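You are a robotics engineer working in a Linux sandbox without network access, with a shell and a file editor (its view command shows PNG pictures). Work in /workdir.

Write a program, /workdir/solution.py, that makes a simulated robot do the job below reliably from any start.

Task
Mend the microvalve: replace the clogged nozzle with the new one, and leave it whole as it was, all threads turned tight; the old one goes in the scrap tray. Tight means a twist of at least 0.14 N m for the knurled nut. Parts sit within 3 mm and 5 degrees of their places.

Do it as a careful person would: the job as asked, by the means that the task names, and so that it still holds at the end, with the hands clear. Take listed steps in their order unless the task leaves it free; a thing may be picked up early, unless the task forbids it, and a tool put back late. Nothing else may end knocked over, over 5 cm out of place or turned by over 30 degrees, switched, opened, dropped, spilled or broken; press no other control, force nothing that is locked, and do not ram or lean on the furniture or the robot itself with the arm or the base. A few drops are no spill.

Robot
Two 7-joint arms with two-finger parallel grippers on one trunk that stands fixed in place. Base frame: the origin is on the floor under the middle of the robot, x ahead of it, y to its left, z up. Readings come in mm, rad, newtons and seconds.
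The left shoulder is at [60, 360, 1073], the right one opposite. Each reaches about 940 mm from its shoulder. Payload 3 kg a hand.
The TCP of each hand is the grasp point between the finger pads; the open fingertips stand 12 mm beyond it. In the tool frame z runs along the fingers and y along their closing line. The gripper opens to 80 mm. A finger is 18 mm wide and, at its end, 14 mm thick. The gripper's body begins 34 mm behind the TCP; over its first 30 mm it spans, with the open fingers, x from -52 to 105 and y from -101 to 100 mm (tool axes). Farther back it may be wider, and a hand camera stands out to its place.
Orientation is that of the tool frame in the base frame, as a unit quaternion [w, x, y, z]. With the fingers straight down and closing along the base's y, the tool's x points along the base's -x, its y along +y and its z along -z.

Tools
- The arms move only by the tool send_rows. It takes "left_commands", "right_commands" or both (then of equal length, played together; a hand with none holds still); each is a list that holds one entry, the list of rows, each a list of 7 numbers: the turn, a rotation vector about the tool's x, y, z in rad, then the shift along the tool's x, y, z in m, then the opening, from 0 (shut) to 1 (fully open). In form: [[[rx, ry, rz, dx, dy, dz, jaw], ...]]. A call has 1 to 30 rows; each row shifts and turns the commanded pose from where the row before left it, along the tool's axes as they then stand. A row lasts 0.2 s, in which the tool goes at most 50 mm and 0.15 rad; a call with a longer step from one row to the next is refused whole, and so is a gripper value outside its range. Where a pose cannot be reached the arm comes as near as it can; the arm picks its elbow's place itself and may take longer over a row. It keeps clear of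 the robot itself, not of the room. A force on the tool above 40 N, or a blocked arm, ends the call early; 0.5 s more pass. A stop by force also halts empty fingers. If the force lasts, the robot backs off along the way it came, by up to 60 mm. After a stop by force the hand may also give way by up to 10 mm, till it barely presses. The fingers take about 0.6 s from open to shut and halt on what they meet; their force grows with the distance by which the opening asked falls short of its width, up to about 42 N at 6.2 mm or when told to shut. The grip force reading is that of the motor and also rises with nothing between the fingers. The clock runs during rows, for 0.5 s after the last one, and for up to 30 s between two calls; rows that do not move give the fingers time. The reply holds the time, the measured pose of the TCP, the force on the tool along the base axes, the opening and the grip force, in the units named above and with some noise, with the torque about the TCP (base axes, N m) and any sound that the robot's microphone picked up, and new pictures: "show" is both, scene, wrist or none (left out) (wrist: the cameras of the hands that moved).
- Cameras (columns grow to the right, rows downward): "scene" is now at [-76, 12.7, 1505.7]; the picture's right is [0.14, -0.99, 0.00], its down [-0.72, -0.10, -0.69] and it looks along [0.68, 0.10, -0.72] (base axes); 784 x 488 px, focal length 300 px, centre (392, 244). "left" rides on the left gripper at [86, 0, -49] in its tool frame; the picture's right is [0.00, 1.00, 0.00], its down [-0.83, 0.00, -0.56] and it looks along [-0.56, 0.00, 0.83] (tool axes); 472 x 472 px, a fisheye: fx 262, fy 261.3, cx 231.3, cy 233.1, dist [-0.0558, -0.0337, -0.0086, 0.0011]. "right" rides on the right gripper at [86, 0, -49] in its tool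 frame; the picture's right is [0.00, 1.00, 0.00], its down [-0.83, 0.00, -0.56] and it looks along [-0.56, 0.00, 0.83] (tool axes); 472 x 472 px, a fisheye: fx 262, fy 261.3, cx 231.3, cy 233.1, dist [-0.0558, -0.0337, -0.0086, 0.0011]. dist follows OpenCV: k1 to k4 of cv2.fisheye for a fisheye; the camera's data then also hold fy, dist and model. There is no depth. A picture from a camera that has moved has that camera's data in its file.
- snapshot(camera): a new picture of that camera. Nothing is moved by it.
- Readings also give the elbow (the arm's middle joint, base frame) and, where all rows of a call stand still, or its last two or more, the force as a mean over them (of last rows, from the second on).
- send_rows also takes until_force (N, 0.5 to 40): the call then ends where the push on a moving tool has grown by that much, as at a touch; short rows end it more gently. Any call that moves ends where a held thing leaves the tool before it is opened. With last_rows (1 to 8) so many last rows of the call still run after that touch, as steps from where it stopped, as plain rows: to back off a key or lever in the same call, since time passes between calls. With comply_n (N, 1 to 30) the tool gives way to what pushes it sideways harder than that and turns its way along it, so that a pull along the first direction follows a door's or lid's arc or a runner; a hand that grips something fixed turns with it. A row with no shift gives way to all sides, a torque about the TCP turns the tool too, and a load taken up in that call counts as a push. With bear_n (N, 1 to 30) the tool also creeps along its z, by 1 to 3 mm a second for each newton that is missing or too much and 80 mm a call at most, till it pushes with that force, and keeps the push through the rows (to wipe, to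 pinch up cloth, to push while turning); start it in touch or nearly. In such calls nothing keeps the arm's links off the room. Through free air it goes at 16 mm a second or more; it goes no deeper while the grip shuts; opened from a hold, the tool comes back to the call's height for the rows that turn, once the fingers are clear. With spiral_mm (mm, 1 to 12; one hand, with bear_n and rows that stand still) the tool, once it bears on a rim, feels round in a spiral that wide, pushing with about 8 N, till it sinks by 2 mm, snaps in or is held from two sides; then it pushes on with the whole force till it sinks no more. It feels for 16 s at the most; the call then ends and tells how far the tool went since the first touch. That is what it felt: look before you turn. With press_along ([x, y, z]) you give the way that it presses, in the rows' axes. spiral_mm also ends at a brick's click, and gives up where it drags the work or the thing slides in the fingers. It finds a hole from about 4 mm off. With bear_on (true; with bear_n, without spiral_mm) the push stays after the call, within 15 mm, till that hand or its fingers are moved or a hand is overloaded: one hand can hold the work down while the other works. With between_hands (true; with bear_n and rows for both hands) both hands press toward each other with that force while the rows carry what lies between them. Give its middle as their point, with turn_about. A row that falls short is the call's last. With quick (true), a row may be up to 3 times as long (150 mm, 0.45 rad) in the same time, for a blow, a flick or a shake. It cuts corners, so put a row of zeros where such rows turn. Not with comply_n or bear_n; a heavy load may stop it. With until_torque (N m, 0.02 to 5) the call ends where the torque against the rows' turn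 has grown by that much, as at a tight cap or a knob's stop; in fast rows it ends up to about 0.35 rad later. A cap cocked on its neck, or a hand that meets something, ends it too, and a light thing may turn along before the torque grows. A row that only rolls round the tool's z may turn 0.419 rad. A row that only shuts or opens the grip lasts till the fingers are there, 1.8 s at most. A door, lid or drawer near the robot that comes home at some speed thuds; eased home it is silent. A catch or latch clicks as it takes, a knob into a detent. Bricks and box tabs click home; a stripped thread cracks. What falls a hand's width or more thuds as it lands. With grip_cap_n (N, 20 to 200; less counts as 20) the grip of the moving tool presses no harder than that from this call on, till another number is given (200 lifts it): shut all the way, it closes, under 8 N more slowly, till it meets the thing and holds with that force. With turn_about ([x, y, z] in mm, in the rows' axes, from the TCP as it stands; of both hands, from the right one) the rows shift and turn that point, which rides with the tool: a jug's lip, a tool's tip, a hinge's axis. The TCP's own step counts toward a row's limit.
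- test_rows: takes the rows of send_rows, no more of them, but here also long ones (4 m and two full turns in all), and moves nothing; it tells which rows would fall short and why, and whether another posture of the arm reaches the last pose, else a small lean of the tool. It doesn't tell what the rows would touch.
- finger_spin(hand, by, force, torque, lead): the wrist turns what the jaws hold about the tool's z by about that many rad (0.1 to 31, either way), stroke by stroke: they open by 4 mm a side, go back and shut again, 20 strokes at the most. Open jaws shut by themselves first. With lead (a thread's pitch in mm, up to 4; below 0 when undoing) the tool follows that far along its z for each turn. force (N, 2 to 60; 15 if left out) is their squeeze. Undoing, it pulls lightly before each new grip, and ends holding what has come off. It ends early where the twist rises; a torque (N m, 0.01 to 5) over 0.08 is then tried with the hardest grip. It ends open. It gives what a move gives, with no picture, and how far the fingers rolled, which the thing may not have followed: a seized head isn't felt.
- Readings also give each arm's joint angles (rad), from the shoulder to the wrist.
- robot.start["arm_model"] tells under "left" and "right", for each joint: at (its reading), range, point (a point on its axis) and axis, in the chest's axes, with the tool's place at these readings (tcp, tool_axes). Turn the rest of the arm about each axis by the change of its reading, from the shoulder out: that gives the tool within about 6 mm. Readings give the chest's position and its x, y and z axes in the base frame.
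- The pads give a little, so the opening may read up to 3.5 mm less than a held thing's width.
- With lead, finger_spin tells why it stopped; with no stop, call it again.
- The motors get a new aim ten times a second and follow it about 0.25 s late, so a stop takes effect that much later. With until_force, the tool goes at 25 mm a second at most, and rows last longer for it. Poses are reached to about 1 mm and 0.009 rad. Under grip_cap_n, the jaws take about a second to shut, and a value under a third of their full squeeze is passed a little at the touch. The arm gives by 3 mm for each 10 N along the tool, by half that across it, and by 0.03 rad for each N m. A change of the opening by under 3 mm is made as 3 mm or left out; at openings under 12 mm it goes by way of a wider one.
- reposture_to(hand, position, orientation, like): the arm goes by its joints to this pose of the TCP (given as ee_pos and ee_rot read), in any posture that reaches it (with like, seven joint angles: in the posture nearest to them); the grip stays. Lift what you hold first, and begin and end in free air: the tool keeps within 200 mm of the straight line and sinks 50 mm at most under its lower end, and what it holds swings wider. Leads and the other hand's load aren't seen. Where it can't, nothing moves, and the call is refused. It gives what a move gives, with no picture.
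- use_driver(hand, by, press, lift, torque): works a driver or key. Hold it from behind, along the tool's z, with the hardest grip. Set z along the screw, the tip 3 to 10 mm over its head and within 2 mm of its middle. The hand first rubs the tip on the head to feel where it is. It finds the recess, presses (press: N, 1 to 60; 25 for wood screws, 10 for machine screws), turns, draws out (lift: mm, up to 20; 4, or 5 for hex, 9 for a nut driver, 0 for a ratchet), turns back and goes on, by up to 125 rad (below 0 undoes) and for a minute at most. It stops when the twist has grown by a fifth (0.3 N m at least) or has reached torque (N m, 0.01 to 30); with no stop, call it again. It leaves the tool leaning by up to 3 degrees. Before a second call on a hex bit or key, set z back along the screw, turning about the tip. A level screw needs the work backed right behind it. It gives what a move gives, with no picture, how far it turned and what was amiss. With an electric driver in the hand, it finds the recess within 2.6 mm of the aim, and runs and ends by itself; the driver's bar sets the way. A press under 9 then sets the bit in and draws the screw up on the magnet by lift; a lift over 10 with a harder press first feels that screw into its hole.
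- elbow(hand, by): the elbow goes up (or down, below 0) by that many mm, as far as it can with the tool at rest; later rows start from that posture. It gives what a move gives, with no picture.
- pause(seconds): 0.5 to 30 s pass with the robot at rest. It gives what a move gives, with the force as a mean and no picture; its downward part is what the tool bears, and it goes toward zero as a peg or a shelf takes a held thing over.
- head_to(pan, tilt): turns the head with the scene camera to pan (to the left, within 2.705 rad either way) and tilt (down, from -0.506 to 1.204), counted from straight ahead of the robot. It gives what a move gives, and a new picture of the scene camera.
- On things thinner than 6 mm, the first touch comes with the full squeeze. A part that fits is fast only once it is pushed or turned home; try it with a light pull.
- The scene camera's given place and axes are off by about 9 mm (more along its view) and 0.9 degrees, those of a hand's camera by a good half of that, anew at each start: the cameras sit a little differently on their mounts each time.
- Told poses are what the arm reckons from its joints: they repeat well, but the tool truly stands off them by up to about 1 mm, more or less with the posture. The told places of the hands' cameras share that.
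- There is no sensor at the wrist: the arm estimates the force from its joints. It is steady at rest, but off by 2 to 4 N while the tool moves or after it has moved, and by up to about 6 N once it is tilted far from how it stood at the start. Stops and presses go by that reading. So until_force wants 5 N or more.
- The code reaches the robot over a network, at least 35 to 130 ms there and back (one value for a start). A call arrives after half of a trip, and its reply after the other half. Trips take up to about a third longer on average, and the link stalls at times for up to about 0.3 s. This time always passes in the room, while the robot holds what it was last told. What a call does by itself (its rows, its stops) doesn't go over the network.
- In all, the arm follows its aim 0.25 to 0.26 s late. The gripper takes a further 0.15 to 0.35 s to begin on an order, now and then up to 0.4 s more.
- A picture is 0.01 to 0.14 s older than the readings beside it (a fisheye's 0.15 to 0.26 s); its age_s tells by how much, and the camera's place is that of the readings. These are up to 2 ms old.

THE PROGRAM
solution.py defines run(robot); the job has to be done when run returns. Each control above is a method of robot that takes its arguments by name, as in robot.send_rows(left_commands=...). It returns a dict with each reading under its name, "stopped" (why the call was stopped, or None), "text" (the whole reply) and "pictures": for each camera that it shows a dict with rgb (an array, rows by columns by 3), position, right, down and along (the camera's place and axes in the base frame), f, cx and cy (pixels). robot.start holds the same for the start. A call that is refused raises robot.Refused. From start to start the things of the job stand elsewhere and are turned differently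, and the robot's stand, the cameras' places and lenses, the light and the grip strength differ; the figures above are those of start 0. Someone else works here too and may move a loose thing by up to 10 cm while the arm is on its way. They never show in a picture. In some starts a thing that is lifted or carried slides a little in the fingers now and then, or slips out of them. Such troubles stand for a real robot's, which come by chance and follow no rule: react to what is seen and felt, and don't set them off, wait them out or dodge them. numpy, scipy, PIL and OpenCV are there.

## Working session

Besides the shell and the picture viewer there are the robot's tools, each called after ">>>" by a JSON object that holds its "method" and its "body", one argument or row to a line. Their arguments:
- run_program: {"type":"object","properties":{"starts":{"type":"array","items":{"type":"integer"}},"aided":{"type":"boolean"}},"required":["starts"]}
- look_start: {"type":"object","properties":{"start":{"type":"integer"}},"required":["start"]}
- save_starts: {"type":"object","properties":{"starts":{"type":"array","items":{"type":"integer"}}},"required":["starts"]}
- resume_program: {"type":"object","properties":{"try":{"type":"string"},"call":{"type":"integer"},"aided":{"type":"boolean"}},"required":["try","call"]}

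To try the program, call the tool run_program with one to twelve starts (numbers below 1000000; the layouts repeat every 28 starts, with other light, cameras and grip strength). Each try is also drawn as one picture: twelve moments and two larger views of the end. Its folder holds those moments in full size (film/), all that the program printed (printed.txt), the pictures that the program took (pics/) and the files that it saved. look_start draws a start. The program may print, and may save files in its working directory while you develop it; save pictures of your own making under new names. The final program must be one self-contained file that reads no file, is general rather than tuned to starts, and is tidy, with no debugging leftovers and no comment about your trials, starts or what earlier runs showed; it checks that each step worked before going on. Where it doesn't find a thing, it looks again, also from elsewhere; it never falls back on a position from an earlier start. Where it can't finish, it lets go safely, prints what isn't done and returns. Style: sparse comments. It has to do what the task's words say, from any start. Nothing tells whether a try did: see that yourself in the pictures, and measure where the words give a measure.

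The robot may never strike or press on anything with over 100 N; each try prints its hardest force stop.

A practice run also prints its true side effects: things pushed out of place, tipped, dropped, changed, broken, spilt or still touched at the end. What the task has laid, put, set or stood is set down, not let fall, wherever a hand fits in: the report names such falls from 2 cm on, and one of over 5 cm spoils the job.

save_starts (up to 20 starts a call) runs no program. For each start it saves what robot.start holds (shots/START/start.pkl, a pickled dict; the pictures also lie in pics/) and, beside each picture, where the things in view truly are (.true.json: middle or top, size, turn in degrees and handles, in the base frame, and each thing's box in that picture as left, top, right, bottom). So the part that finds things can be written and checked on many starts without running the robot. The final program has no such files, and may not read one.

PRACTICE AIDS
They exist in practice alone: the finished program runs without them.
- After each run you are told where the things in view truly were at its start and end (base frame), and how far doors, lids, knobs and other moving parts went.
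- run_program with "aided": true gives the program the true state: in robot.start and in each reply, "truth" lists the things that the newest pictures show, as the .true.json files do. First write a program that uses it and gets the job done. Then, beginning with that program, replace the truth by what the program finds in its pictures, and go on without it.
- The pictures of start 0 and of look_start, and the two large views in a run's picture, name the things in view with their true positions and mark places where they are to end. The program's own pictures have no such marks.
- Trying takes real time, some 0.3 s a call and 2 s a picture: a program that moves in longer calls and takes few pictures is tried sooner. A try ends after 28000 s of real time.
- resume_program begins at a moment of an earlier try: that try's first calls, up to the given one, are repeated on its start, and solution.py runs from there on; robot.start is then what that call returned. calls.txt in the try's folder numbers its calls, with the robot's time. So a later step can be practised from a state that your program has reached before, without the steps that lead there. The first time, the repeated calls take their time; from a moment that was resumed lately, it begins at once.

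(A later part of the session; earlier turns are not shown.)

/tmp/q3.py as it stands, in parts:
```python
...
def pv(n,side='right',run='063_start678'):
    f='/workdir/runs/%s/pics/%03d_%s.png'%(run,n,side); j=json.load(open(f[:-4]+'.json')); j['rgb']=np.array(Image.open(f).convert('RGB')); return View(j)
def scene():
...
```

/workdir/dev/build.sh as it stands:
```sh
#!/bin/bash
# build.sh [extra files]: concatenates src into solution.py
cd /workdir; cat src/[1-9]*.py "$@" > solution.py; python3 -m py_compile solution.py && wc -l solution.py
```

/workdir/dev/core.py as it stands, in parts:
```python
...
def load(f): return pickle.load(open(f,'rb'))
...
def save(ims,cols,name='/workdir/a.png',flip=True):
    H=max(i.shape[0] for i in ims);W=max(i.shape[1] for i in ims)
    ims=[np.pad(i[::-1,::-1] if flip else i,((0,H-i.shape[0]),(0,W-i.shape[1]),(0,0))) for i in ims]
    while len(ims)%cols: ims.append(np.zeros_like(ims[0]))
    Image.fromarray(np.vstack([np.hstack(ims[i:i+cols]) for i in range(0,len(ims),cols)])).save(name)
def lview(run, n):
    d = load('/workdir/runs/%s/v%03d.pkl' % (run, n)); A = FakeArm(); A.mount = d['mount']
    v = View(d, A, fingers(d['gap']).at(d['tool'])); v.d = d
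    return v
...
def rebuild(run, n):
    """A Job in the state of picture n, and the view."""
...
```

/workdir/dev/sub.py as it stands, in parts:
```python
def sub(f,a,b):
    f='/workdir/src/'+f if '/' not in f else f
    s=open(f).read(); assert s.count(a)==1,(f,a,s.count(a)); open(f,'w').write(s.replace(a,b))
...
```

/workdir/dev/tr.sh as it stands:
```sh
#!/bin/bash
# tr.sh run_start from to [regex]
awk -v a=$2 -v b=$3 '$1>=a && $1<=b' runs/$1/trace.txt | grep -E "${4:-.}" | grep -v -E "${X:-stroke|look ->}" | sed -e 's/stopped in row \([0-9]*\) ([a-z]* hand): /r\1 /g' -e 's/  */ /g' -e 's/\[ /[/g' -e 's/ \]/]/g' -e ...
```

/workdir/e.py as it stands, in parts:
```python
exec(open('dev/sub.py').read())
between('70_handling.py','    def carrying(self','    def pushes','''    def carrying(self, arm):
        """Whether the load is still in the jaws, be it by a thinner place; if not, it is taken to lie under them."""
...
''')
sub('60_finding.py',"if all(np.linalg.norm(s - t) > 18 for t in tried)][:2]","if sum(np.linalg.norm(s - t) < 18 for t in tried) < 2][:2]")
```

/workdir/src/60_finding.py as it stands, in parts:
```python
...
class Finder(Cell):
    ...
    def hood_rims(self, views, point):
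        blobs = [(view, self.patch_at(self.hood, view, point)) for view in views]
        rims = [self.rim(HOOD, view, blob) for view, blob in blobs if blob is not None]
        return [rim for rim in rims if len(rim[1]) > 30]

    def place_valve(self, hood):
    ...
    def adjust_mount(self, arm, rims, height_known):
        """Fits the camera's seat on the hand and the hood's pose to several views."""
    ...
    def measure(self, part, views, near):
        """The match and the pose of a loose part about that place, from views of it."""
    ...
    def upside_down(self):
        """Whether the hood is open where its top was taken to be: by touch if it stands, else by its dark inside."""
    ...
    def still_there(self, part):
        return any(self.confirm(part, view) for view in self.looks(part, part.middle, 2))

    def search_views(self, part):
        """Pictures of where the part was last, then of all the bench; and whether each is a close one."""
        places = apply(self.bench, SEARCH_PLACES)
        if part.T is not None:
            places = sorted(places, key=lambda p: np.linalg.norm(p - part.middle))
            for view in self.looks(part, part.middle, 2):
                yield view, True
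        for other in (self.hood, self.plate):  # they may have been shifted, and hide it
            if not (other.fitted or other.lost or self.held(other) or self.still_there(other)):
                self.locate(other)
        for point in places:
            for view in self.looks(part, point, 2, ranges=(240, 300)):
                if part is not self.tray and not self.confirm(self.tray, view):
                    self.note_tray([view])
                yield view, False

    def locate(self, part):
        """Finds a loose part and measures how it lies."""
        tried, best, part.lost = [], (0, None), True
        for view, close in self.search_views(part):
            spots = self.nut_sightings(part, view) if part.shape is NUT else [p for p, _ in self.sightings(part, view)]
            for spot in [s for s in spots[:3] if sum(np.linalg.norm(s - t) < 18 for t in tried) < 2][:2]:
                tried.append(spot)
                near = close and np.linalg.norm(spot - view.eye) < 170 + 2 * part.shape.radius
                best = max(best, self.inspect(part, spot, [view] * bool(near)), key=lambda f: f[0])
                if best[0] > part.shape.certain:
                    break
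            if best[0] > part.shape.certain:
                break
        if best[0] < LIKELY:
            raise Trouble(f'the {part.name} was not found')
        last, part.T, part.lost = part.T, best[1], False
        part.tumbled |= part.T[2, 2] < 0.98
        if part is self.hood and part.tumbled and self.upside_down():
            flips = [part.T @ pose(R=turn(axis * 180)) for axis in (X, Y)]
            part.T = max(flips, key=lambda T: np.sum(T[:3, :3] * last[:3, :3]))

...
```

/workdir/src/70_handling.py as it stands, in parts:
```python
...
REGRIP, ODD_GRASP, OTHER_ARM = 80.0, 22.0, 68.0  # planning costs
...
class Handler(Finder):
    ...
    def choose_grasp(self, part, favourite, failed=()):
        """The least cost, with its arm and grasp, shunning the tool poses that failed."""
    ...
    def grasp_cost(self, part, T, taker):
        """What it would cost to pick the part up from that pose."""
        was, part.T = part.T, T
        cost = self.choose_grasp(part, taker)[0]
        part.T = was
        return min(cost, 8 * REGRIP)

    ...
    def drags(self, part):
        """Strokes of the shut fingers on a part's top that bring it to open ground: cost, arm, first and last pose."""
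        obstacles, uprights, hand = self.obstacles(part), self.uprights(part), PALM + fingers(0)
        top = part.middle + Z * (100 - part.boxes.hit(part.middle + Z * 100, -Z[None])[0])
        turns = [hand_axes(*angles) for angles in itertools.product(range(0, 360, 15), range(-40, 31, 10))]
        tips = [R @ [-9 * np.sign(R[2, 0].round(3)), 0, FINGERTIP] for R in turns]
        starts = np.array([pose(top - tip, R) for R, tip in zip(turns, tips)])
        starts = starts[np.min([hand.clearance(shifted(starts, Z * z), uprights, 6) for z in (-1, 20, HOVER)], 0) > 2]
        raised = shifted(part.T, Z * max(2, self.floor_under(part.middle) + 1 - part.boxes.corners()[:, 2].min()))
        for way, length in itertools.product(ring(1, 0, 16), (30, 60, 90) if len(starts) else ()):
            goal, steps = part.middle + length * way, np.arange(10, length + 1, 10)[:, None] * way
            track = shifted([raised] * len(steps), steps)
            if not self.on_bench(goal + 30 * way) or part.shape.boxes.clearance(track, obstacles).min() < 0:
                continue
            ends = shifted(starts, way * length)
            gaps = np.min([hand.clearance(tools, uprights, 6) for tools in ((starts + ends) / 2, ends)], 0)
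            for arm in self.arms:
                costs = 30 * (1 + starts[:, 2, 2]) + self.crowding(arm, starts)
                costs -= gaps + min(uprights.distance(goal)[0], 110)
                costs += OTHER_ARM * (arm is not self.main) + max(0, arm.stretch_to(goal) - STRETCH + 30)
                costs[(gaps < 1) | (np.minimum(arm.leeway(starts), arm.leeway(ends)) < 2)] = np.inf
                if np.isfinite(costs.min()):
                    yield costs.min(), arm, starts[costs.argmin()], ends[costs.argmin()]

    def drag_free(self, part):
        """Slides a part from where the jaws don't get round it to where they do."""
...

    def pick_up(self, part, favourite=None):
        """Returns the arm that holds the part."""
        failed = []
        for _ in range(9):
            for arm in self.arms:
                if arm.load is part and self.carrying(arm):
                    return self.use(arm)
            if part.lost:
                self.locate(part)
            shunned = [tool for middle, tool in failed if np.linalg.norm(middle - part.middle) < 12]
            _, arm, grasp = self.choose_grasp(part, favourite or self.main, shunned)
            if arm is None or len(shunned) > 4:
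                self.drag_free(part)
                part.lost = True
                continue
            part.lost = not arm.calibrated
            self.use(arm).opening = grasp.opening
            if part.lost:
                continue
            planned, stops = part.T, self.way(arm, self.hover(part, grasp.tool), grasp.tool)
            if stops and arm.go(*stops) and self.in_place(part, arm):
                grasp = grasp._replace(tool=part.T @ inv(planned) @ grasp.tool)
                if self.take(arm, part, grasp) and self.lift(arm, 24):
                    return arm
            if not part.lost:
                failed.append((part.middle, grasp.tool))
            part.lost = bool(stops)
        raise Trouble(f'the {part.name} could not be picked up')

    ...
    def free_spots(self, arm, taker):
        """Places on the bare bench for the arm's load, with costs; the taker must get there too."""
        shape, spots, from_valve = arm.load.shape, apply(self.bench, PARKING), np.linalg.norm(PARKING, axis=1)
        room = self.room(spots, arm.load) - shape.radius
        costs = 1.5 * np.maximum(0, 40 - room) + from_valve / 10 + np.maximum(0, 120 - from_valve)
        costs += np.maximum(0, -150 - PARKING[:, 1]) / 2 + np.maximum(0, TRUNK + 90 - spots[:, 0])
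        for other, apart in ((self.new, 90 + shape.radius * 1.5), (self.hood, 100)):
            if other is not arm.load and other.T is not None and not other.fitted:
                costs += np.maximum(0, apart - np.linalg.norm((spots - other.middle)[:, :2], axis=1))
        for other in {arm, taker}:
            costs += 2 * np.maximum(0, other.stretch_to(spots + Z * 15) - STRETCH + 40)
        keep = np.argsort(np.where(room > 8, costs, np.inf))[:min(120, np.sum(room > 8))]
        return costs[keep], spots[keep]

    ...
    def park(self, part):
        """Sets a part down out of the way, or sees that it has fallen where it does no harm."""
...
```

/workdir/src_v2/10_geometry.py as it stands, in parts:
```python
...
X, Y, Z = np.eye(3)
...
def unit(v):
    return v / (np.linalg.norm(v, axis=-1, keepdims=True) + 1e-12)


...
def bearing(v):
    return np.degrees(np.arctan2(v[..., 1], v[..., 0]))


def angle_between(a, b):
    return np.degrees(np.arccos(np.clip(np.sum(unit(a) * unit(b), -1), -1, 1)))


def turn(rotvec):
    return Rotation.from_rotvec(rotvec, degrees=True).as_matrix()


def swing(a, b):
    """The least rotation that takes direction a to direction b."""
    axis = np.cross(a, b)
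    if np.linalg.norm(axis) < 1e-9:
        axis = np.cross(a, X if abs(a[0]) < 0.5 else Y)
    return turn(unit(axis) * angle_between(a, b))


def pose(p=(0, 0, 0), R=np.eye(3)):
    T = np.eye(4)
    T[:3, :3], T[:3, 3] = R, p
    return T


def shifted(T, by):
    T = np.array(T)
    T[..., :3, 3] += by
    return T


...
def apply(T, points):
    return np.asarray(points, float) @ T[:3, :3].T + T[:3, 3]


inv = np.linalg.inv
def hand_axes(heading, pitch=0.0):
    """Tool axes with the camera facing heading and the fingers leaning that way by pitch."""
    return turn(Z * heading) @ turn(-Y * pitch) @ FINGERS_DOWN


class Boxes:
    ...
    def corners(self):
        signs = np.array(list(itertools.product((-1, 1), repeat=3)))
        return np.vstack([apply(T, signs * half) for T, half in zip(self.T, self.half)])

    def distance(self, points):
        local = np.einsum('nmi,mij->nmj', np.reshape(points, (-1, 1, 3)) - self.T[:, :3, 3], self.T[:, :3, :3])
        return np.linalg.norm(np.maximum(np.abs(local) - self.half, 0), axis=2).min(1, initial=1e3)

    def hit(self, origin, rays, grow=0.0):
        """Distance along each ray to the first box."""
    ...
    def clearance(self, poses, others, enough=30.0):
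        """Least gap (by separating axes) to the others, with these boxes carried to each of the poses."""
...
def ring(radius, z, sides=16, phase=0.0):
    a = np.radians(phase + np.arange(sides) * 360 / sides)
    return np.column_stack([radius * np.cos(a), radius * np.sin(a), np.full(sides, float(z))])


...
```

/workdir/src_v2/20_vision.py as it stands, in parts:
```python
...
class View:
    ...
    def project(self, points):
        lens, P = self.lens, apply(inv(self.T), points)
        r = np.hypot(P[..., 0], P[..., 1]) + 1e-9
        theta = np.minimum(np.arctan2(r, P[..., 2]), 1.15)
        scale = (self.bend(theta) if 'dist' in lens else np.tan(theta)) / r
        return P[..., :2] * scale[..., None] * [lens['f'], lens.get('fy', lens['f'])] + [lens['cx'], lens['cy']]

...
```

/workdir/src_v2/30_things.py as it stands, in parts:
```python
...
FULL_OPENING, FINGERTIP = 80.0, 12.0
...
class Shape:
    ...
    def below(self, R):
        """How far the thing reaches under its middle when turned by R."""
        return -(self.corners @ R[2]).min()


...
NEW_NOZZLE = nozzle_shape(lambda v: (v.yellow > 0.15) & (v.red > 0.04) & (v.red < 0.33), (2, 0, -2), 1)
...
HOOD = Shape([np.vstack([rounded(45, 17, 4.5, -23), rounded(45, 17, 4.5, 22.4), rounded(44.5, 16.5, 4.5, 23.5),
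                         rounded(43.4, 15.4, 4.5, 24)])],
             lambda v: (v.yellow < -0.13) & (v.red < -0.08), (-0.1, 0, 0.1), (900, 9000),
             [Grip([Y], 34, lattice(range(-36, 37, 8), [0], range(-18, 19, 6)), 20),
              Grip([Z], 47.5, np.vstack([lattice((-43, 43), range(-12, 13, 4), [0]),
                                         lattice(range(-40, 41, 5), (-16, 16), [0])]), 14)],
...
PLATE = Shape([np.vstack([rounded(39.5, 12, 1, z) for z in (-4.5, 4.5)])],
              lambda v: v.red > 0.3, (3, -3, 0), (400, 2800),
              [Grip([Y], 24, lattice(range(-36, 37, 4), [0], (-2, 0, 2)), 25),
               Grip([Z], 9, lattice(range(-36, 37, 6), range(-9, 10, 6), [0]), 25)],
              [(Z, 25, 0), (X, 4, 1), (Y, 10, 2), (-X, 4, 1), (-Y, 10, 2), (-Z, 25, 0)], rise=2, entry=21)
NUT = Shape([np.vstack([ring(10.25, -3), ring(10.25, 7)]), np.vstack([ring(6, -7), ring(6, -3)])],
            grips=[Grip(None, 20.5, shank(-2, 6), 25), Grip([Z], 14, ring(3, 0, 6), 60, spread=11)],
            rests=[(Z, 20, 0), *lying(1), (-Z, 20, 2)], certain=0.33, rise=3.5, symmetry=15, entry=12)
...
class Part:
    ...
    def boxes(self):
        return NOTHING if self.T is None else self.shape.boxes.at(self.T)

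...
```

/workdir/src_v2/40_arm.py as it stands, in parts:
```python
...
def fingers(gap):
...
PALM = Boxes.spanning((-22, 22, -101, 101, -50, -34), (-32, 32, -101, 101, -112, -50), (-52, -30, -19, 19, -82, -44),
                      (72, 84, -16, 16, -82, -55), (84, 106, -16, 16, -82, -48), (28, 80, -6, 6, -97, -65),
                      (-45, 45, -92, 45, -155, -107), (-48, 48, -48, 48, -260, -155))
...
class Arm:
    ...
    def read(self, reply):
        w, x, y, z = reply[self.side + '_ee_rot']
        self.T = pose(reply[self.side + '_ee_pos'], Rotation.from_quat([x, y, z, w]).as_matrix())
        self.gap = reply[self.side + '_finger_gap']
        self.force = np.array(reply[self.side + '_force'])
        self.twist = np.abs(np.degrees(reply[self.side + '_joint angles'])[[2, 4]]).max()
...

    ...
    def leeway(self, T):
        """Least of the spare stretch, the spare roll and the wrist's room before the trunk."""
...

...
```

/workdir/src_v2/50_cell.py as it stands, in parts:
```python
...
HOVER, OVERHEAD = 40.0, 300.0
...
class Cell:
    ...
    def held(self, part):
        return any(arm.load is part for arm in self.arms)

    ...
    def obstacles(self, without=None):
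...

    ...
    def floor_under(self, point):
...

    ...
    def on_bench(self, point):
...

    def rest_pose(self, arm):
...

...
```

```bash
cd /workdir; cat > /tmp/mc.py <<'E'
exec(open('/workdir/dev/core.py').read())
import time
Arm.reaches=lambda s,st: True
def states():
    out=[]
    for f in sorted(glob.glob('/workdir/runs/05[034]_*/trace.txt')):
        t=open(f).read(); m=re.search(r'confirm scrap tray v(\d+)',t)
        if m: out.append((f.split('/')[-2],int(m.group(1))))
    return out
def case(seed):
    rng=np.random.default_rng(seed); S=states(); run,n=S[rng.integers(len(S))]
    J,A,v=rebuild(run,n); A.load=None; A.aim=A.T=J.rest_pose(A)
    J.old.T=J.tray.T@pose([0,0,7]); J.old.fitted=False
    for a in J.arms: a.calibrated=True
    part=[J.nuts[0],J.nuts[1],J.plate,J.new,J.new,J.hood][rng.integers(6)]
    if part is not J.new: J.new.T=J.bench@J.new.seat; J.new.fitted=True
    if part.shape is NUT or part is J.hood: J.plate.T=J.bench@J.plate.seat; J.plate.fitted=True
    sh=part.shape
    while True:
        xy=rng.normal([0,-45],[85,65]); ups={NUT:[Z,X,X,-Z],NEW_NOZZLE:[Z,X,X,X,unit(np.array([1,0,-.23]))],PLATE:[Z,Z,Z,Z,Y],HOOD:[Z,Y,Y,X,-Z]}[sh]
        R=turn(Z*rng.uniform(0,360))@swing(ups[rng.integers(len(ups))],Z); p=apply(J.bench,[*xy,0])
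        T=pose([*p[:2],J.floor_under(p)+sh.below(R)],R)
        if J.on_bench(p) and sh.boxes.clearance(shifted(T,Z*1.5),J.obstacles(part))[0]>-1 and J.leaflet.distance(p)[0]>5 and (xy[1]<90 or J.leaflet.hit(p+Z*10,Z[None])[0]==np.inf): break
    part.T=T; part.fitted=False
    return run,J,part
def show(J,T):
    T=inv(J.bench)@T
    if T[2,2]<-.99 or T[2,2]>.99: return '<%s z%+.0f y%.0f>'%(T[:3,3].round(),T[2,2],bearing(T[:3,0]))
    return '<%s t%.0f@%.0f y%.0f>'%(T[:3,3].round(),angle_between(T[:3,2],Z),bearing(T[:3,2]),bearing(T[:3,0]))
def verdict(J,part):
    c,a,g=J.choose_grasp(part,J.main)
    if a: return 'grasp'
    ds=sorted(J.drags(part),key=lambda d:d[0])[:16]
    if any(J.grasp_cost(part,shifted(part.T,(e-s)[:3,3]),J.main)<8*REGRIP for _,a,s,e in ds): return 'drag'
    for o in (J.hood,J.plate,*J.nuts,J.new):
        if o is not part and not o.fitted and np.linalg.norm(o.middle-part.middle)<200:
            was,o.T=o.T,None
            ok=J.choose_grasp(part,J.main)[1] or any(True for _ in J.drags(part)); o.T=was
            if ok: return 'room:'+o.name
    return 'FAIL(%d drags)'%len(ds)
if __name__=='__main__':
    for seed in range(int(sys.argv[1]),int(sys.argv[2])):
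        run,J,part=case(seed); t=time.time(); r=verdict(J,part)
        print(seed,run,part.name,show(J,part.T),'valve',J.bench[:2,3].round(),'%.0fs'%(time.time()-t),r,flush=True)
E
export OMP_NUM_THREADS=1; (timeout 500 python3 /tmp/mc.py 0 400 > /tmp/mc_a.txt &  timeout 500 python3 /tmp/mc.py 400 800 > /tmp/mc_b.txt; wait); cat /tmp/mc_[ab].txt | awk '{print $NF}' | sort | uniq -c; grep -v -E 'grasp$|drag$' /tmp/mc_[ab].txt -h | sed 's/  */ /g'| head -50
```

```text
     21 drag
      7 drags)
    518 grasp
57 050_start534 new nozzle <[39. 56. 8.] t90@-12 y168> valve [625. 44.] 43s FAIL(4 drags)
113 050_start542 nut <[209. 116. 10.] t90@-74 y106> valve [659. 79.] 1s FAIL(0 drags)
175 054_start558 new nozzle <[239. 119. 8.] t90@-178 y2> valve [695. 45.] 0s FAIL(0 drags)
436 054_start562 nut <[-9. 74. 7.] z-1 y143> valve [625. 44.] 4s FAIL(0 drags)
468 050_start534 new nozzle <[-58. 2. 16.] t90@-74 y106> valve [625. 44.] 9s FAIL(0 drags)
473 050_start543 new nozzle <[62. 25. 15.] t103@-40 y-40> valve [660. 80.] 9s FAIL(0 drags)
545 053_start544 nut <[-60. -26. 15.] z-1 y-121> valve [625. 186.] 5s FAIL(0 drags)
```

```bash
cd /workdir; cp -r src src_v3; python3 - <<'E'
exec(open('dev/sub.py').read())
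f='70_handling.py'
sub(f,"""            goal, steps = part.middle + length * way, np.arange(10, length + 1, 10)[:, None] * way
            track = shifted([raised] * len(steps), steps)
            if not self.on_bench(goal + 30 * way) or part.shape.boxes.clearance(track, obstacles).min() < 0:
                continue
""","""            goal, steps = part.middle + length * way, np.arange(0, length + 1, 10)[:, None] * way
            overlap = np.maximum(0, -part.shape.boxes.clearance(shifted([raised] * len(steps), steps), obstacles))
            if not self.on_bench(goal + 30 * way) or overlap[-1] > 0 or np.diff(overlap).max() > 0:
                continue
""")
sub(f,"""    def pick_up(self, part, favourite=None):
""","""    def make_room(self, part):
        \"\"\"Sets aside a loose neighbour that keeps the jaws from the part. False if there is none.\"\"\"
        for other in (self.hood, self.plate, self.new, *self.nuts):
            if not (other.fitted or other.lost or self.held(other)):
                was, other.T = other.T, None
                in_the_way = self.choose_grasp(part, self.main)[1]
                other.T = was
                if in_the_way and self.choose_grasp(other, self.main)[1]:
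                    self.park(other)
                    return True
        return False

    def pick_up(self, part, favourite=None):
""")
sub(f,"""                self.drag_free(part)
                part.lost = True
                continue
""","""                part.lost = True
                if arm or not self.make_room(part):
                    self.drag_free(part)
                continue
""")
sub(f,"""        for other, apart in ((self.new, 90 + shape.radius * 1.5), (self.hood, 100)):
            if other is not arm.load""","""        for other in self.parts:
            apart = 90 + shape.radius * 1.5 if other is self.new or other.lost else 100 * (other is self.hood)
            if other is not arm.load""")
E
python3 /tmp/q3.py | sed -n '8,9p'; cat dev/mkresume.py
```

```text
(inf, None)
10 [(-55, 'right', '<[ 36. -94.  22.] h75 p-10>', '<[-24. -94.  22.] h75 p-10>'), (-55, 'right', '<[ 36. -94.  22.] h75 p-10>', '<[-54. -94.  22.] h75 p-10>'), (-50, 'right', '<[ 36. -94.  22.] h75 p-10>', '<[  6. -94.  22.] h75 p-10>')]
"""mkresume.py RUN n 'statements on job': builds solution.py that goes on from the state of picture n."""
import pickle, sys, glob, subprocess, numpy as np
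run, n, code = sys.argv[1], int(sys.argv[2]), sys.argv[3]
L = lambda k: pickle.load(open('/workdir/runs/%s/v%03d.pkl' % (run, k), 'rb'))
d = L(n); mounts = {L(k)['side']: L(k)['mount'].tolist() for k in range(1, n + 1)}
start = pickle.load(open('/workdir/shots/0/start.pkl', 'rb'))
state = dict(bench=d['bench'].tolist(), leaflet=[np.array(a).tolist() for a in d['leaflet']], parts=[None if T is None else T.tolist() for T in d['parts']],
             side=d['side'], mounts=mounts, model={s: {'point': np.array(start['arm_model'][s]['point']).tolist()} for s in ('left', 'right')})
open('/workdir/dev/resume.py', 'w').write('''
STATE = %r
def run(robot):
    r = robot.pause(seconds=0.5)
    class R:
        start = dict(r, arm_model=STATE['model'])
        def __getattr__(self, k): return getattr(robot, k)
    job = Job(R()); job.bench = np.array(STATE['bench']); job.leaflet = Boxes(*STATE['leaflet'])
    for p, T in zip(job.parts, STATE['parts']):
        p.T = None if T is None else np.array(T)
        p.fitted = p.seat is not None and T is not None and np.linalg.norm((job.bench @ p.seat - p.T)[:3, 3]) < 3
    for a in job.arms:
        a.opening = a.gap
        if a.side in STATE['mounts']: a.mount, a.calibrated = np.array(STATE['mounts'][a.side]), True
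    job.main = job.active = job.arms[STATE['side'] == 'right']
    try:
        %s
    except Exception:
        say(traceback.format_exc()); print(traceback.format_exc()[-500:])
''' % (state, code))
subprocess.run(['/workdir/dev/build.sh', 'dev/trace.py', 'dev/resume.py'])
```

```bash
cd /workdir; cat > /tmp/q4.py <<'E'
__name__='x'
exec(open('/tmp/q3.py').read())
import os
J=scene(); A=J.main; parked=J.hood.T
J.hood.T=J.bench@J.hood.seat
vs=[pv(n) for n in (19,22,26,31,35,39)]
for v in vs: v.arm=A
rims=J.hood_rims(vs,J.hood.middle); print(len(rims),J.adjust_mount(A,rims,True),A.mount[:3,3],J.hood.T[:3,3])
J.place_valve(J.hood.T)
vs=[pv(n) for n in (177,180,184,187)]
for v in vs: v.arm=A
for p,near in ((J.hood,(-10,-150,23)),(J.plate,(30,-85,4)),(J.tray,(115,-112,11))):
    p.T=None; m,p.T=J.measure(p,[vs[1],vs[3]] if p is not J.tray else vs[:2],apply(J.bench,near)); print(p.name,m,show(J,p.T))
os.makedirs('/workdir/runs/x678',exist_ok=True)
pickle.dump(dict(side='right',mount=A.mount,bench=J.bench,leaflet=(J.leaflet.T,J.leaflet.half),parts=[p.T for p in J.parts]),open('/workdir/runs/x678/v001.pkl','wb'))
E
python3 /tmp/q4.py && python3 dev/mkresume.py x678 1 'job.plate.lost = job.new.lost = job.nuts[0].lost = job.nuts[1].lost = True; job.park(job.plate); [s() for _, s in list(job.steps())[5:]]; job.clear_hands()'
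```

```text
6 True [ 0.68 -0.63  7.36] [660.51  78.94 802.  ]
hood 0.5146259849554085 <[  -9. -150.   23.] y-0>
heater plate 0.8919368152569542 <[ 38. -87.   5.] y29>
scrap tray 0.7186582037861645 <[ 120. -122.   11.] y118>
2046 solution.py
```

>>> {"method": "resume_program", "body": {
  "try": "063_start678",
  "call": 138,
  "aided": true
}}

```text
start 678: the program ran to its end; ended at 971 s after 271 calls; force stops 0; side effects: none; picture: runs/064_start678/film.png
truly, at the start (base frame, mm): nozzle middle [797.0, -152.0, 734.0], turned -69.0 degrees; nozzle hood middle [660.0, 80.0, 802.0], turned -45.0 degrees; scrap top [662.0, -81.0, 724.0], turned -110.0 degrees; scrap tray middle [662.0, -81.0, 731.0], turned -110.0 degrees; leaflet middle [854.0, 220.0, 853.0], turned -41.0 degrees
truly, at the end (base frame, mm): nozzle middle [660.0, 80.0, 800.0], turned 15.0 degrees; nozzle hood middle [660.0, 80.0, 802.0], turned -45.0 degrees; clogged nozzle middle [659.0, -91.0, 738.0], turned -60.0 degrees; scrap top [658.0, -92.0, 724.0], turned -107.0 degrees
```

```bash
cd /workdir; N=32 W=150 dev/tr.sh 064_start678 0 480; grep -E "resists|touch_top" runs/064_start678/trace.txt | sed 's/  */ /g' | cut -c1-220
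```

```text
 365 > locate heater plate
 373 measure heater plate (v1,v2) [34. -86.4 3.6] -> (0.9,<[36.6 -87.8 4.5] y28 t0@-152>) m0.87
 373 choose_grasp -> (inf,None,None) 
 373 choose_grasp -> (51.0,R,<[13.6 -109.3 14.4] h43 p10> open57 grip24 hold[-29.3 0. 15.2]) 
 373 choose_grasp -> (1.7,R,<[-9.4 -149.7 34.] h180 p-0> open48 grip34 hold[0. 0. 11.]) 
 373 choose_grasp -> (1.7,R,<[-9.4 -149.7 34.] h180 p-0> open48 grip34 hold[0. 0. 11.]) 
 384 confirm hood v3 -> True <[-10.5 -149.5 23.] y-0 t0@-0>
 388 feel <[-10.5 -149.5 34.] h180 p-0> 7 -> False <[-10.8 -149.6 34.5] h-180 p0> j51 gap47.7 
 391 grasp grip34 -> True <[-10.7 -149.7 34.5] h-180 p0> j50 gap33.9 
 393 > put_aside R
 393 choose_grasp -> (1.6,R,<[270. -190. 34.] h150 p0> open48 grip34 hold[0. 0. 11.]) 
 393 > set_down R <[269.8 -189.9 34.6] h150 p-0>
 400 TEXT r10 Fl changed by as much as was asked; the commanded pose now lies on the row's line, as far along as the tool got
 400 feel <[269.8 -189.9 26.6] h150 p-0> 6 -> True <[269.3 -189.3 34.4] h150 p0> j40 gap33.9 r10 the force on the t 
 403 confirm hood v4 -> True <[269.3 -189.1 23.] y-30 t0@-149>
 403 > locate heater plate
 412 measure heater plate (v5,v6) [34.5 -86.5 3.6] -> (0.9,<[36.8 -87.9 4.5] y28 t0@-152>) m0.86
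 412 choose_grasp -> (51.0,R,<[13.7 -109.4 14.4] h43 p10> open57 grip24 hold[-29.3 -0. 15.2]) 
 423 confirm heater plate v7 -> True <[36.7 -86.3 4.5] y29 t0@-151>
 429 feel <[14. -108.2 14.4] h44 p10> 7 -> False <[14.5 -108. 14.5] h44 p10> j36 gap56.7 
 432 grasp grip24 -> True <[13.9 -107.7 14.7] h44 p10> j36 gap23.4 
 434 > put_aside R
 434 choose_grasp -> (1.5,R,<[30. -190. 14.] h45 p-0> open38 grip24 hold[0. 0. 9.5]) 
 434 > set_down R <[7.9 -212.1 14.8] h45 p10>
 440 feel <[7.9 -212.1 6.8] h45 p10> 6 -> True <[7.6 -212. 14.8] h45 p10> j43 gap23.4 r11 the force on the t 
 443 > locate heater plate
 451 measure heater plate (v8,v9) [27.1 -192. 3.6] -> (0.9,<[30.3 -188.3 4.5] y46 t0@-134>) m0.94 err[0.6 -0.5 0.5] dyaw1 tt180
 451 > take_off clogged nozzle
 460 feel <[0. -0. 80.5] h-150 p-0> 7 -> False <[0.4 0.2 80.3] h-150 p0> j45 gap29.4 
 463 grasp grip17 -> True <[0.4 0.1 80.2] h-150 p-0> j45 gap16.2 
 465 > scrap
 468 confirm scrap tray v10 -> True <[119.6 -122.8 11.] y118 t0@118> err[0. -0.5 -0.] dyaw0 tt0
 706 resists R nut -> True <[ 29.7 0.2 100. ] h-128 p-0> j48 gap19.8 f[-0.1 2.1 0.7] stopped in row 2 (right hand): the torque grew by the amount asked; the commanded pose is now the measured one
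 719 touch_top R [29.6 -0.3 99. ] 134.9 -> 818.2 
 896 resists R nut -> True <[-30.1 0.1 100.3] h-143 p0> j46 gap19.8 f[-2. -1.6 2. ] stopped in row 5 (right hand): the torque grew by the amount asked; the commanded pose is now the measured one
 909 touch_top R [-30.3 -0.2 99. ] 134.9 -> 818.3 
 956 touch_top R [ -0. -0. 106.] 134.9 -> 825.6 
```

```bash
cd /workdir; cat > /tmp/q5.py <<'E'
exec(open('/workdir/dev/core.py').read())
ims=[];got={0:0,180:0}
fs=sorted(glob.glob('/workdir/runs/064_start678/v*.pkl'))+sorted(glob.glob('/workdir/runs/057_*/v*.pkl'))+sorted(glob.glob('/workdir/runs/060_*/v*.pkl'))
rows={0:[],180:[]}; seen=set()
for f in fs:
    d=load(f)
    for t in d['truth']:
        if t['name']=='heater plate' and 'centre' in t and t['centre'][2]<730 and t['tilt'] in (0,180) and len(rows[t['tilt']])<4 and (f[:-8],t['tilt']) not in seen:
            v=lview(f.split('/')[-2],int(f[-7:-4])); c=np.array(t['centre'],float); dist=np.linalg.norm(c-v.eye)
            if dist<185 and np.linalg.norm(v.project(c)-236)<110:
                T=pose(c,turn(Z*t['yaw'])); g=np.stack(np.meshgrid(np.arange(-50,50,1/3),np.arange(-25,25,1/3),[4.5]),-1)[:,:,0]
                px=v.project(apply(T,g)).astype(np.float32); im=cv2.remap(v.lens['rgb'],px[...,0],px[...,1],cv2.INTER_CUBIC)
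                im=(255*(im/255.)**.6).astype(np.uint8); cv2.putText(im,str(t['tilt']),(2,14),0,.5,(0,0,0),1); rows[t['tilt']].append(im); seen.add((f[:-8],t['tilt']))
    if all(len(r)==4 for r in rows.values()): break
print({k:len(r) for k,r in rows.items()})
save(rows[0]+rows[180],4,flip=False)
E
python3 /tmp/q5.py
```

```text
{0: 4, 180: 4}
```

View /workdir/a.png

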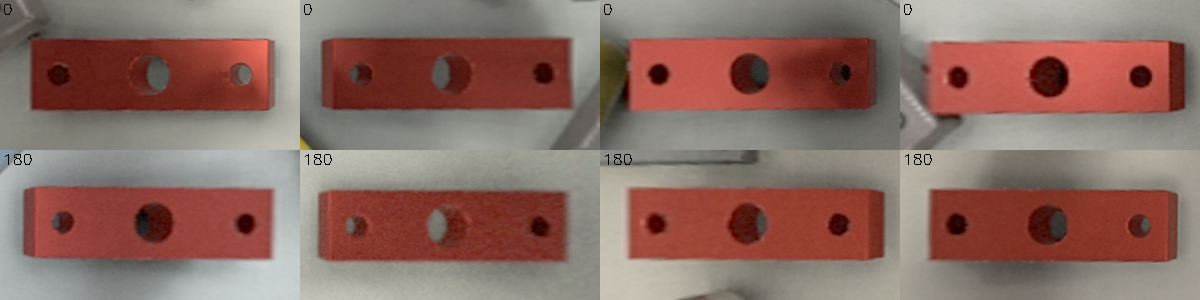

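```bash
cd /workdir; python3 - <<'E'
exec(open('dev/sub.py').read())
f='60_finding.py'
sub(f,"""    def search_views(self, part):
""","""    def recheck(self, part):
        \"\"\"Finds a loose part anew unless it is still where it was.\"\"\"
        if not (part.fitted or part.lost or self.held(part) or self.still_there(part)):
            self.locate(part)

    def search_views(self, part):
""")
sub(f,"""            if not (other.fitted or other.lost or self.held(other) or self.still_there(other)):
                self.locate(other)
        for point""","""            self.recheck(other)
        for point""")
sub(f,"""        if part is self.hood and part.tumbled and self.upside_down():
""","""        beside_tray = part is not self.tray and self.tray.boxes.distance(part.middle)[0] < part.shape.radius + 30
        if part.tumbled and beside_tray:
            self.recheck(self.tray)
        if part is self.hood and part.tumbled and self.upside_down():
""")
E
diff -r src src_v3 | grep -c '^[<>]'; grep -c '.\{121,\}' src/*.py | grep -v ':0'; export OMP_NUM_THREADS=1; for s in 57 113 175 436 468 473 545; do python3 /tmp/mc.py $s $((s+1)); done | sed 's/  */ /g'
```

```text
35
57 050_start534 new nozzle <[39. 56. 8.] t90@-12 y168> valve [625. 44.] 55s FAIL(4 drags)
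113 050_start542 nut <[209. 116. 10.] t90@-74 y106> valve [659. 79.] 1s FAIL(0 drags)
175 054_start558 new nozzle <[239. 119. 8.] t90@-178 y2> valve [695. 45.] 1s FAIL(0 drags)
436 054_start562 nut <[-9. 74. 7.] z-1 y143> valve [625. 44.] 6s FAIL(0 drags)
468 050_start534 new nozzle <[-58. 2. 16.] t90@-74 y106> valve [625. 44.] 13s FAIL(0 drags)
473 050_start543 new nozzle <[62. 25. 15.] t103@-40 y-40> valve [660. 80.] 12s FAIL(0 drags)
545 053_start544 nut <[-60. -26. 15.] z-1 y-121> valve [625. 186.] 6s FAIL(0 drags)
```

```bash
cd /workdir; cat > /tmp/q6.py <<'E'
__name__='x'
exec(open('/tmp/mc.py').read())
for seed in (57,113,175,436,468,473,545):
    run,J,part=case(seed); self=J
    obstacles, uprights, hand = self.obstacles(part), self.uprights(part), PALM + fingers(0)
    top = part.middle + Z * (100 - part.boxes.hit(part.middle + Z * 100, -Z[None])[0])
    out=[]
    for pit in (range(-40,31,10),range(-70,51,10)):
        turns = [hand_axes(*a) for a in itertools.product(range(0, 360, 15), pit)]
        tips = [R @ [-9 * np.sign(R[2, 0].round(3)), 0, FINGERTIP] for R in turns]
        starts = np.array([pose(top - tip, R) for R, tip in zip(turns, tips)])
        ok=np.min([hand.clearance(shifted(starts, Z * z), uprights, 6) for z in (-1, 20, HOVER)], 0) > 2
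        ok&=hand.clearance(shifted(starts,Z),obstacles,6)>0
        out.append((int(ok.sum()),[int((a.leeway(starts[ok])>2).sum()) for a in J.arms],[round(a.leeway(starts[ok]).max(initial=-999)) for a in J.arms]))
    raised = shifted(part.T, Z * max(2, self.floor_under(part.middle) + 1 - part.boxes.corners()[:, 2].min()))
    ways=[]
    for way in ring(1,0,16):
        steps=np.arange(0,61,10)[:,None]*way; ov=np.maximum(0,-part.shape.boxes.clearance(shifted([raised]*7,steps),obstacles))
        if J.on_bench(part.middle+90*way) and ov[-1]<=0 and np.diff(ov).max()<=0: ways.append(round(bearing(way@J.bench[:3,:3])))
    print(seed,out,ways,'leaflet',J.leaflet.distance(part.middle).round())
E
python3 /tmp/q6.py
```

```text
57 [(1, [1, 0], [49, -70]), (1, [1, 0], [49, -70])] [158, -180, 0, 23] leaflet [48.]
113 [(63, [0, 0], [-18, -24]), (93, [0, 0], [-10, -19])] [45, 68, -180, -157, -45, -22, 0, 23] leaflet [27.]
175 [(3, [0, 0], [-250, -149]), (17, [0, 0], [-148, -57])] [45, 67, 90, -68, -45, -23, 0, 22] leaflet [29.]
436 [(0, [0, 0], [-999, -999]), (0, [0, 0], [-999, -999])] [180, 0] leaflet [30.]
468 [(0, [0, 0], [-999, -999]), (0, [0, 0], [-999, -999])] [90, 113, 135, 158, -180, -157, -135, -112, -90] leaflet [105.]
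473 [(2, [0, 0], [-74, -65]), (10, [0, 0], [-74, -21])] [45, 67, 90, 112, 135, -68, -45, -23, 0, 22] leaflet [122.]
545 [(0, [0, 0], [-999, -999]), (9, [8, 8], [41, 43])] [113, 135, 158, -180, -157, -135, -112, -90, -67] leaflet [209.]
```

```bash
cd /workdir; dev/build.sh dev/trace.py dev/drops.py
```

```text
2065 solution.py
```

>>> {"method": "run_program", "body": {
  "starts": [680,681,682,683,684,685,686,687,688,689,690,691],
  "aided": true
}}

```text
start 680: the program ran to its end; ended at 929 s after 408 calls; force stops 0; side effects: none; picture: runs/065_start680/film.png
truly, at the start (base frame, mm): nozzle middle [480.0, -137.0, 734.0], turned -73.0 degrees; nozzle hood middle [523.0, 140.0, 802.0], turned -90.0 degrees; scrap top [388.0, -61.0, 724.0], turned 168.0 degrees; scrap tray middle [388.0, -61.0, 731.0], turned 168.0 degrees
truly, at the end (base frame, mm): nozzle hood middle [523.0, 140.0, 802.0], turned -90.0 degrees; clogged nozzle middle [387.0, -62.0, 738.0], turned -120.0 degrees; scrap top [388.0, -61.0, 724.0], turned 168.0 degrees
The hood slipped out of the fingers.
The heater plate slipped out of the fingers.

start 681: the program ran to its end; ended at 1031 s after 465 calls; force stops 0; side effects: none; picture: runs/065_start681/film.png
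truly, at the start (base frame, mm): nozzle middle [859.0, -46.0, 734.0], turned 27.0 degrees; nozzle hood middle [660.0, 9.0, 802.0], turned -45.0 degrees; scrap top [680.0, -170.0, 724.0], turned -168.0 degrees; leaflet middle [776.0, 251.0, 853.0], turned -31.0 degrees; scrap tray middle [680.0, -170.0, 731.0], turned -168.0 degrees
truly, at the end (base frame, mm): nozzle middle [660.0, 9.0, 800.0], turned -165.0 degrees; nozzle hood middle [660.0, 9.0, 802.0], turned -45.0 degrees; clogged nozzle middle [680.0, -170.0, 732.0], turned -165.0 degrees; scrap top [680.0, -170.0, 724.0], turned -168.0 degrees
The hood slipped out of the fingers.
The clogged nozzle slipped out of the fingers.
The new nozzle slipped out of the fingers.

start 682: the program ran to its end; ended at 1361 s after 610 calls; force stops 0; side effects: none; picture: runs/065_start682/film.png
truly, at the start (base frame, mm): nozzle middle [765.0, 91.0, 734.0], turned -83.0 degrees; nozzle hood middle [660.0, 80.0, 802.0], turned -45.0 degrees; scrap top [672.0, -97.0, 724.0], turned -34.0 degrees; scrap tray middle [672.0, -97.0, 731.0], turned -34.0 degrees; leaflet middle [811.0, 313.0, 853.0], turned -52.0 degrees
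truly, at the end (base frame, mm): nozzle hood middle [660.0, 80.0, 802.0], turned -45.0 degrees; clogged nozzle middle [670.0, -99.0, 732.0], turned 29.0 degrees; scrap top [672.0, -97.0, 724.0], turned -34.0 degrees
The nut slipped out of the fingers.
The nut slipped out of the fingers.
The heater plate slipped out of the fingers.
The clogged nozzle slipped out of the fingers.

start 683: the program ran to its end; ended at 1025 s after 462 calls; force stops 0; side effects: none; picture: runs/065_start683/film.png
truly, at the start (base frame, mm): nozzle middle [614.0, 147.0, 734.0], turned -167.0 degrees; nozzle hood middle [660.0, 80.0, 802.0], turned -45.0 degrees; scrap top [654.0, -65.0, 724.0], turned -23.0 degrees; scrap tray middle [654.0, -65.0, 731.0], turned -23.0 degrees; leaflet middle [873.0, 215.0, 853.0], turned -48.0 degrees
truly, at the end (base frame, mm): nozzle middle [660.0, 80.0, 800.0], turned -105.0 degrees; nozzle hood middle [660.0, 80.0, 802.0], turned -45.0 degrees; clogged nozzle middle [656.0, -66.0, 738.0], turned -75.0 degrees; scrap top [654.0, -65.0, 724.0], turned -23.0 degrees
The nut slipped out of the fingers.
The heater plate slipped out of the fingers.
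The heater plate slipped out of the fingers.

start 684: the program ran to its end; ended at 1001 s after 433 calls; force stops 0; side effects: none; picture: runs/065_start684/film.png
truly, at the start (base frame, mm): nozzle middle [679.0, 234.0, 734.0], turned 129.0 degrees; nozzle hood middle [624.0, 186.0, 802.0], turned -45.0 degrees; scrap top [598.0, 16.0, 724.0], turned 177.0 degrees; scrap tray middle [598.0, 16.0, 731.0], turned 177.0 degrees
truly, at the end (base frame, mm): nozzle hood middle [624.0, 186.0, 802.0], turned -45.0 degrees; clogged nozzle middle [600.0, 15.0, 738.0], turned -60.0 degrees; scrap top [598.0, 16.0, 724.0], turned 177.0 degrees
The nut slipped out of the fingers.
The heater plate slipped out of the fingers.

start 685: the program ran to its end; ended at 1320 s after 602 calls; force stops 0; side effects: none; picture: runs/065_start685/film.png
truly, at the start (base frame, mm): nozzle middle [731.0, -88.0, 734.0], turned 126.0 degrees; nozzle hood middle [660.0, 9.0, 802.0], turned -45.0 degrees; scrap top [609.0, -156.0, 724.0], turned -30.0 degrees; scrap tray middle [609.0, -156.0, 731.0], turned -30.0 degrees; leaflet middle [796.0, 195.0, 853.0], turned -45.0 degrees
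truly, at the end (base frame, mm): nozzle middle [660.0, 9.0, 800.0], turned 135.0 degrees; nozzle hood middle [660.0, 9.0, 802.0], turned -45.0 degrees; clogged nozzle middle [609.0, -157.0, 738.0], turned -60.0 degrees; scrap top [609.0, -156.0, 724.0], turned -30.0 degrees
truly, parts that move: door lever turns from 0 (shut) to 40 (open) degrees: -0 at the start, -0 to -0 on the way, -0 at the end
The hood slipped out of the fingers.
The nut slipped out of the fingers.
The heater plate slipped out of the fingers.
The new nozzle slipped out of the fingers.

start 686: the program ran to its end; ended at 1294 s after 582 calls; force stops 0; side effects: none; picture: runs/065_start686/film.png
truly, at the start (base frame, mm): nozzle middle [599.0, 233.0, 740.0], turned -77.0 degrees; nozzle hood middle [695.0, 115.0, 802.0], turned -45.0 degrees; scrap top [657.0, -78.0, 724.0], turned -53.0 degrees; leaflet middle [803.0, 335.0, 853.0], turned -53.0 degrees
truly, at the end (base frame, mm): nozzle hood middle [695.0, 115.0, 802.0], turned -45.0 degrees; clogged nozzle middle [658.0, -79.0, 738.0], turned -60.0 degrees; scrap top [657.0, -78.0, 724.0], turned -53.0 degrees
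The nut slipped out of the fingers.
The nut slipped out of the fingers.
The heater plate slipped out of the fingers.

start 687: the program ran to its end; ended at 1052 s after 469 calls; force stops 0; side effects: none; picture: runs/065_start687/film.png
truly, at the start (base frame, mm): nozzle middle [550.0, -124.0, 734.0], turned 62.0 degrees; nozzle hood middle [660.0, 9.0, 802.0], turned -45.0 degrees; scrap top [692.0, -149.0, 724.0], turned -13.0 degrees; leaflet middle [862.0, 130.0, 853.0], turned -55.0 degrees; scrap tray middle [692.0, -149.0, 731.0], turned -13.0 degrees
truly, at the end (base frame, mm): nozzle middle [660.0, 10.0, 800.0], turned 75.0 degrees; nozzle hood middle [660.0, 9.0, 802.0], turned -45.0 degrees; clogged nozzle middle [694.0, -153.0, 731.0], turned 38.0 degrees; scrap top [694.0, -150.0, 724.0], turned -14.0 degrees
truly, parts that move: door lever turns from 0 (shut) to 40 (open) degrees: -0 at the start, -0 to -0 on the way, -0 at the end
The heater plate slipped out of the fingers.
The clogged nozzle slipped out of the fingers.
The new nozzle slipped out of the fingers.

start 688: the program ran to its end; ended at 1807 s after 845 calls; force stops 0; side effects: none; picture: runs/065_start688/film.png
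truly, at the start (base frame, mm): nozzle middle [746.0, 12.0, 740.0], turned 171.0 degrees; nozzle hood middle [589.0, 80.0, 802.0], turned -45.0 degrees; scrap top [560.0, -80.0, 724.0], turned -29.0 degrees; leaflet middle [712.0, 311.0, 853.0], turned -48.0 degrees; scrap tray middle [560.0, -80.0, 731.0], turned -29.0 degrees
truly, at the end (base frame, mm): nozzle middle [589.0, 80.0, 800.0], turned -106.0 degrees; nozzle hood middle [589.0, 80.0, 802.0], turned -45.0 degrees; clogged nozzle middle [564.0, -82.0, 731.0], turned 32.0 degrees; scrap top [560.0, -80.0, 724.0], turned -29.0 degrees
The hood slipped out of the fingers.
The nut slipped out of the fingers.
The clogged nozzle slipped out of the fingers.
The new nozzle slipped out of the fingers.

start 689: the program ran to its end; ended at 1025 s after 454 calls; force stops 0; side effects: none; picture: runs/065_start689/film.png
truly, at the start (base frame, mm): nozzle middle [397.0, 42.0, 734.0], turned 84.0 degrees; nozzle hood middle [473.0, 90.0, 802.0], turned -90.0 degrees; scrap top [385.0, -96.0, 724.0], turned -68.0 degrees; leaflet middle [725.0, -14.0, 853.0], turned -102.0 degrees; scrap tray middle [385.0, -96.0, 731.0], turned -68.0 degrees
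truly, at the end (base frame, mm): nozzle hood middle [473.0, 90.0, 802.0], turned -90.0 degrees; clogged nozzle middle [385.0, -97.0, 738.0], turned -105.0 degrees; scrap top [385.0, -96.0, 724.0], turned -68.0 degrees
The heater plate slipped out of the fingers.
The new nozzle slipped out of the fingers.

start 690: the program ran to its end; ended at 993 s after 430 calls; force stops 0; side effects: none; picture: runs/065_start690/film.png
truly, at the start (base frame, mm): nozzle middle [745.0, 165.0, 734.0], turned -9.0 degrees; nozzle hood middle [660.0, 80.0, 802.0], turned -45.0 degrees; scrap top [703.0, -68.0, 724.0], turned -158.0 degrees; scrap tray middle [703.0, -68.0, 731.0], turned -158.0 degrees; leaflet middle [853.0, 280.0, 853.0], turned -36.0 degrees
truly, at the end (base frame, mm): nozzle hood middle [660.0, 80.0, 802.0], turned -45.0 degrees; clogged nozzle middle [704.0, -70.0, 738.0], turned -60.0 degrees; scrap top [703.0, -68.0, 724.0], turned -158.0 degrees
The nut slipped out of the fingers.
The nut slipped out of the fingers.
The heater plate slipped out of the fingers.

start 691: the program ran to its end; ended at 1061 s after 475 calls; force stops 0; side effects: none; picture: runs/065_start691/film.png
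truly, at the start (base frame, mm): nozzle middle [740.0, 71.0, 734.0], turned 55.0 degrees; nozzle hood middle [660.0, 9.0, 802.0], turned -45.0 degrees; scrap top [691.0, -154.0, 724.0], turned 110.0 degrees; scrap tray middle [691.0, -154.0, 731.0], turned 110.0 degrees
truly, at the end (base frame, mm): nozzle middle [659.0, 9.0, 800.0], turned 75.0 degrees; nozzle hood middle [660.0, 9.0, 802.0], turned -45.0 degrees; clogged nozzle middle [690.0, -158.0, 732.0], turned -49.0 degrees; scrap top [691.0, -154.0, 724.0], turned 110.0 degrees
truly, parts that move: door lever turns from 0 (shut) to 40 (open) degrees: -0 at the start, -0 to -0 on the way, -0 at the end
The nut slipped out of the fingers.
The heater plate slipped out of the fingers.
The clogged nozzle slipped out of the fingers.
```

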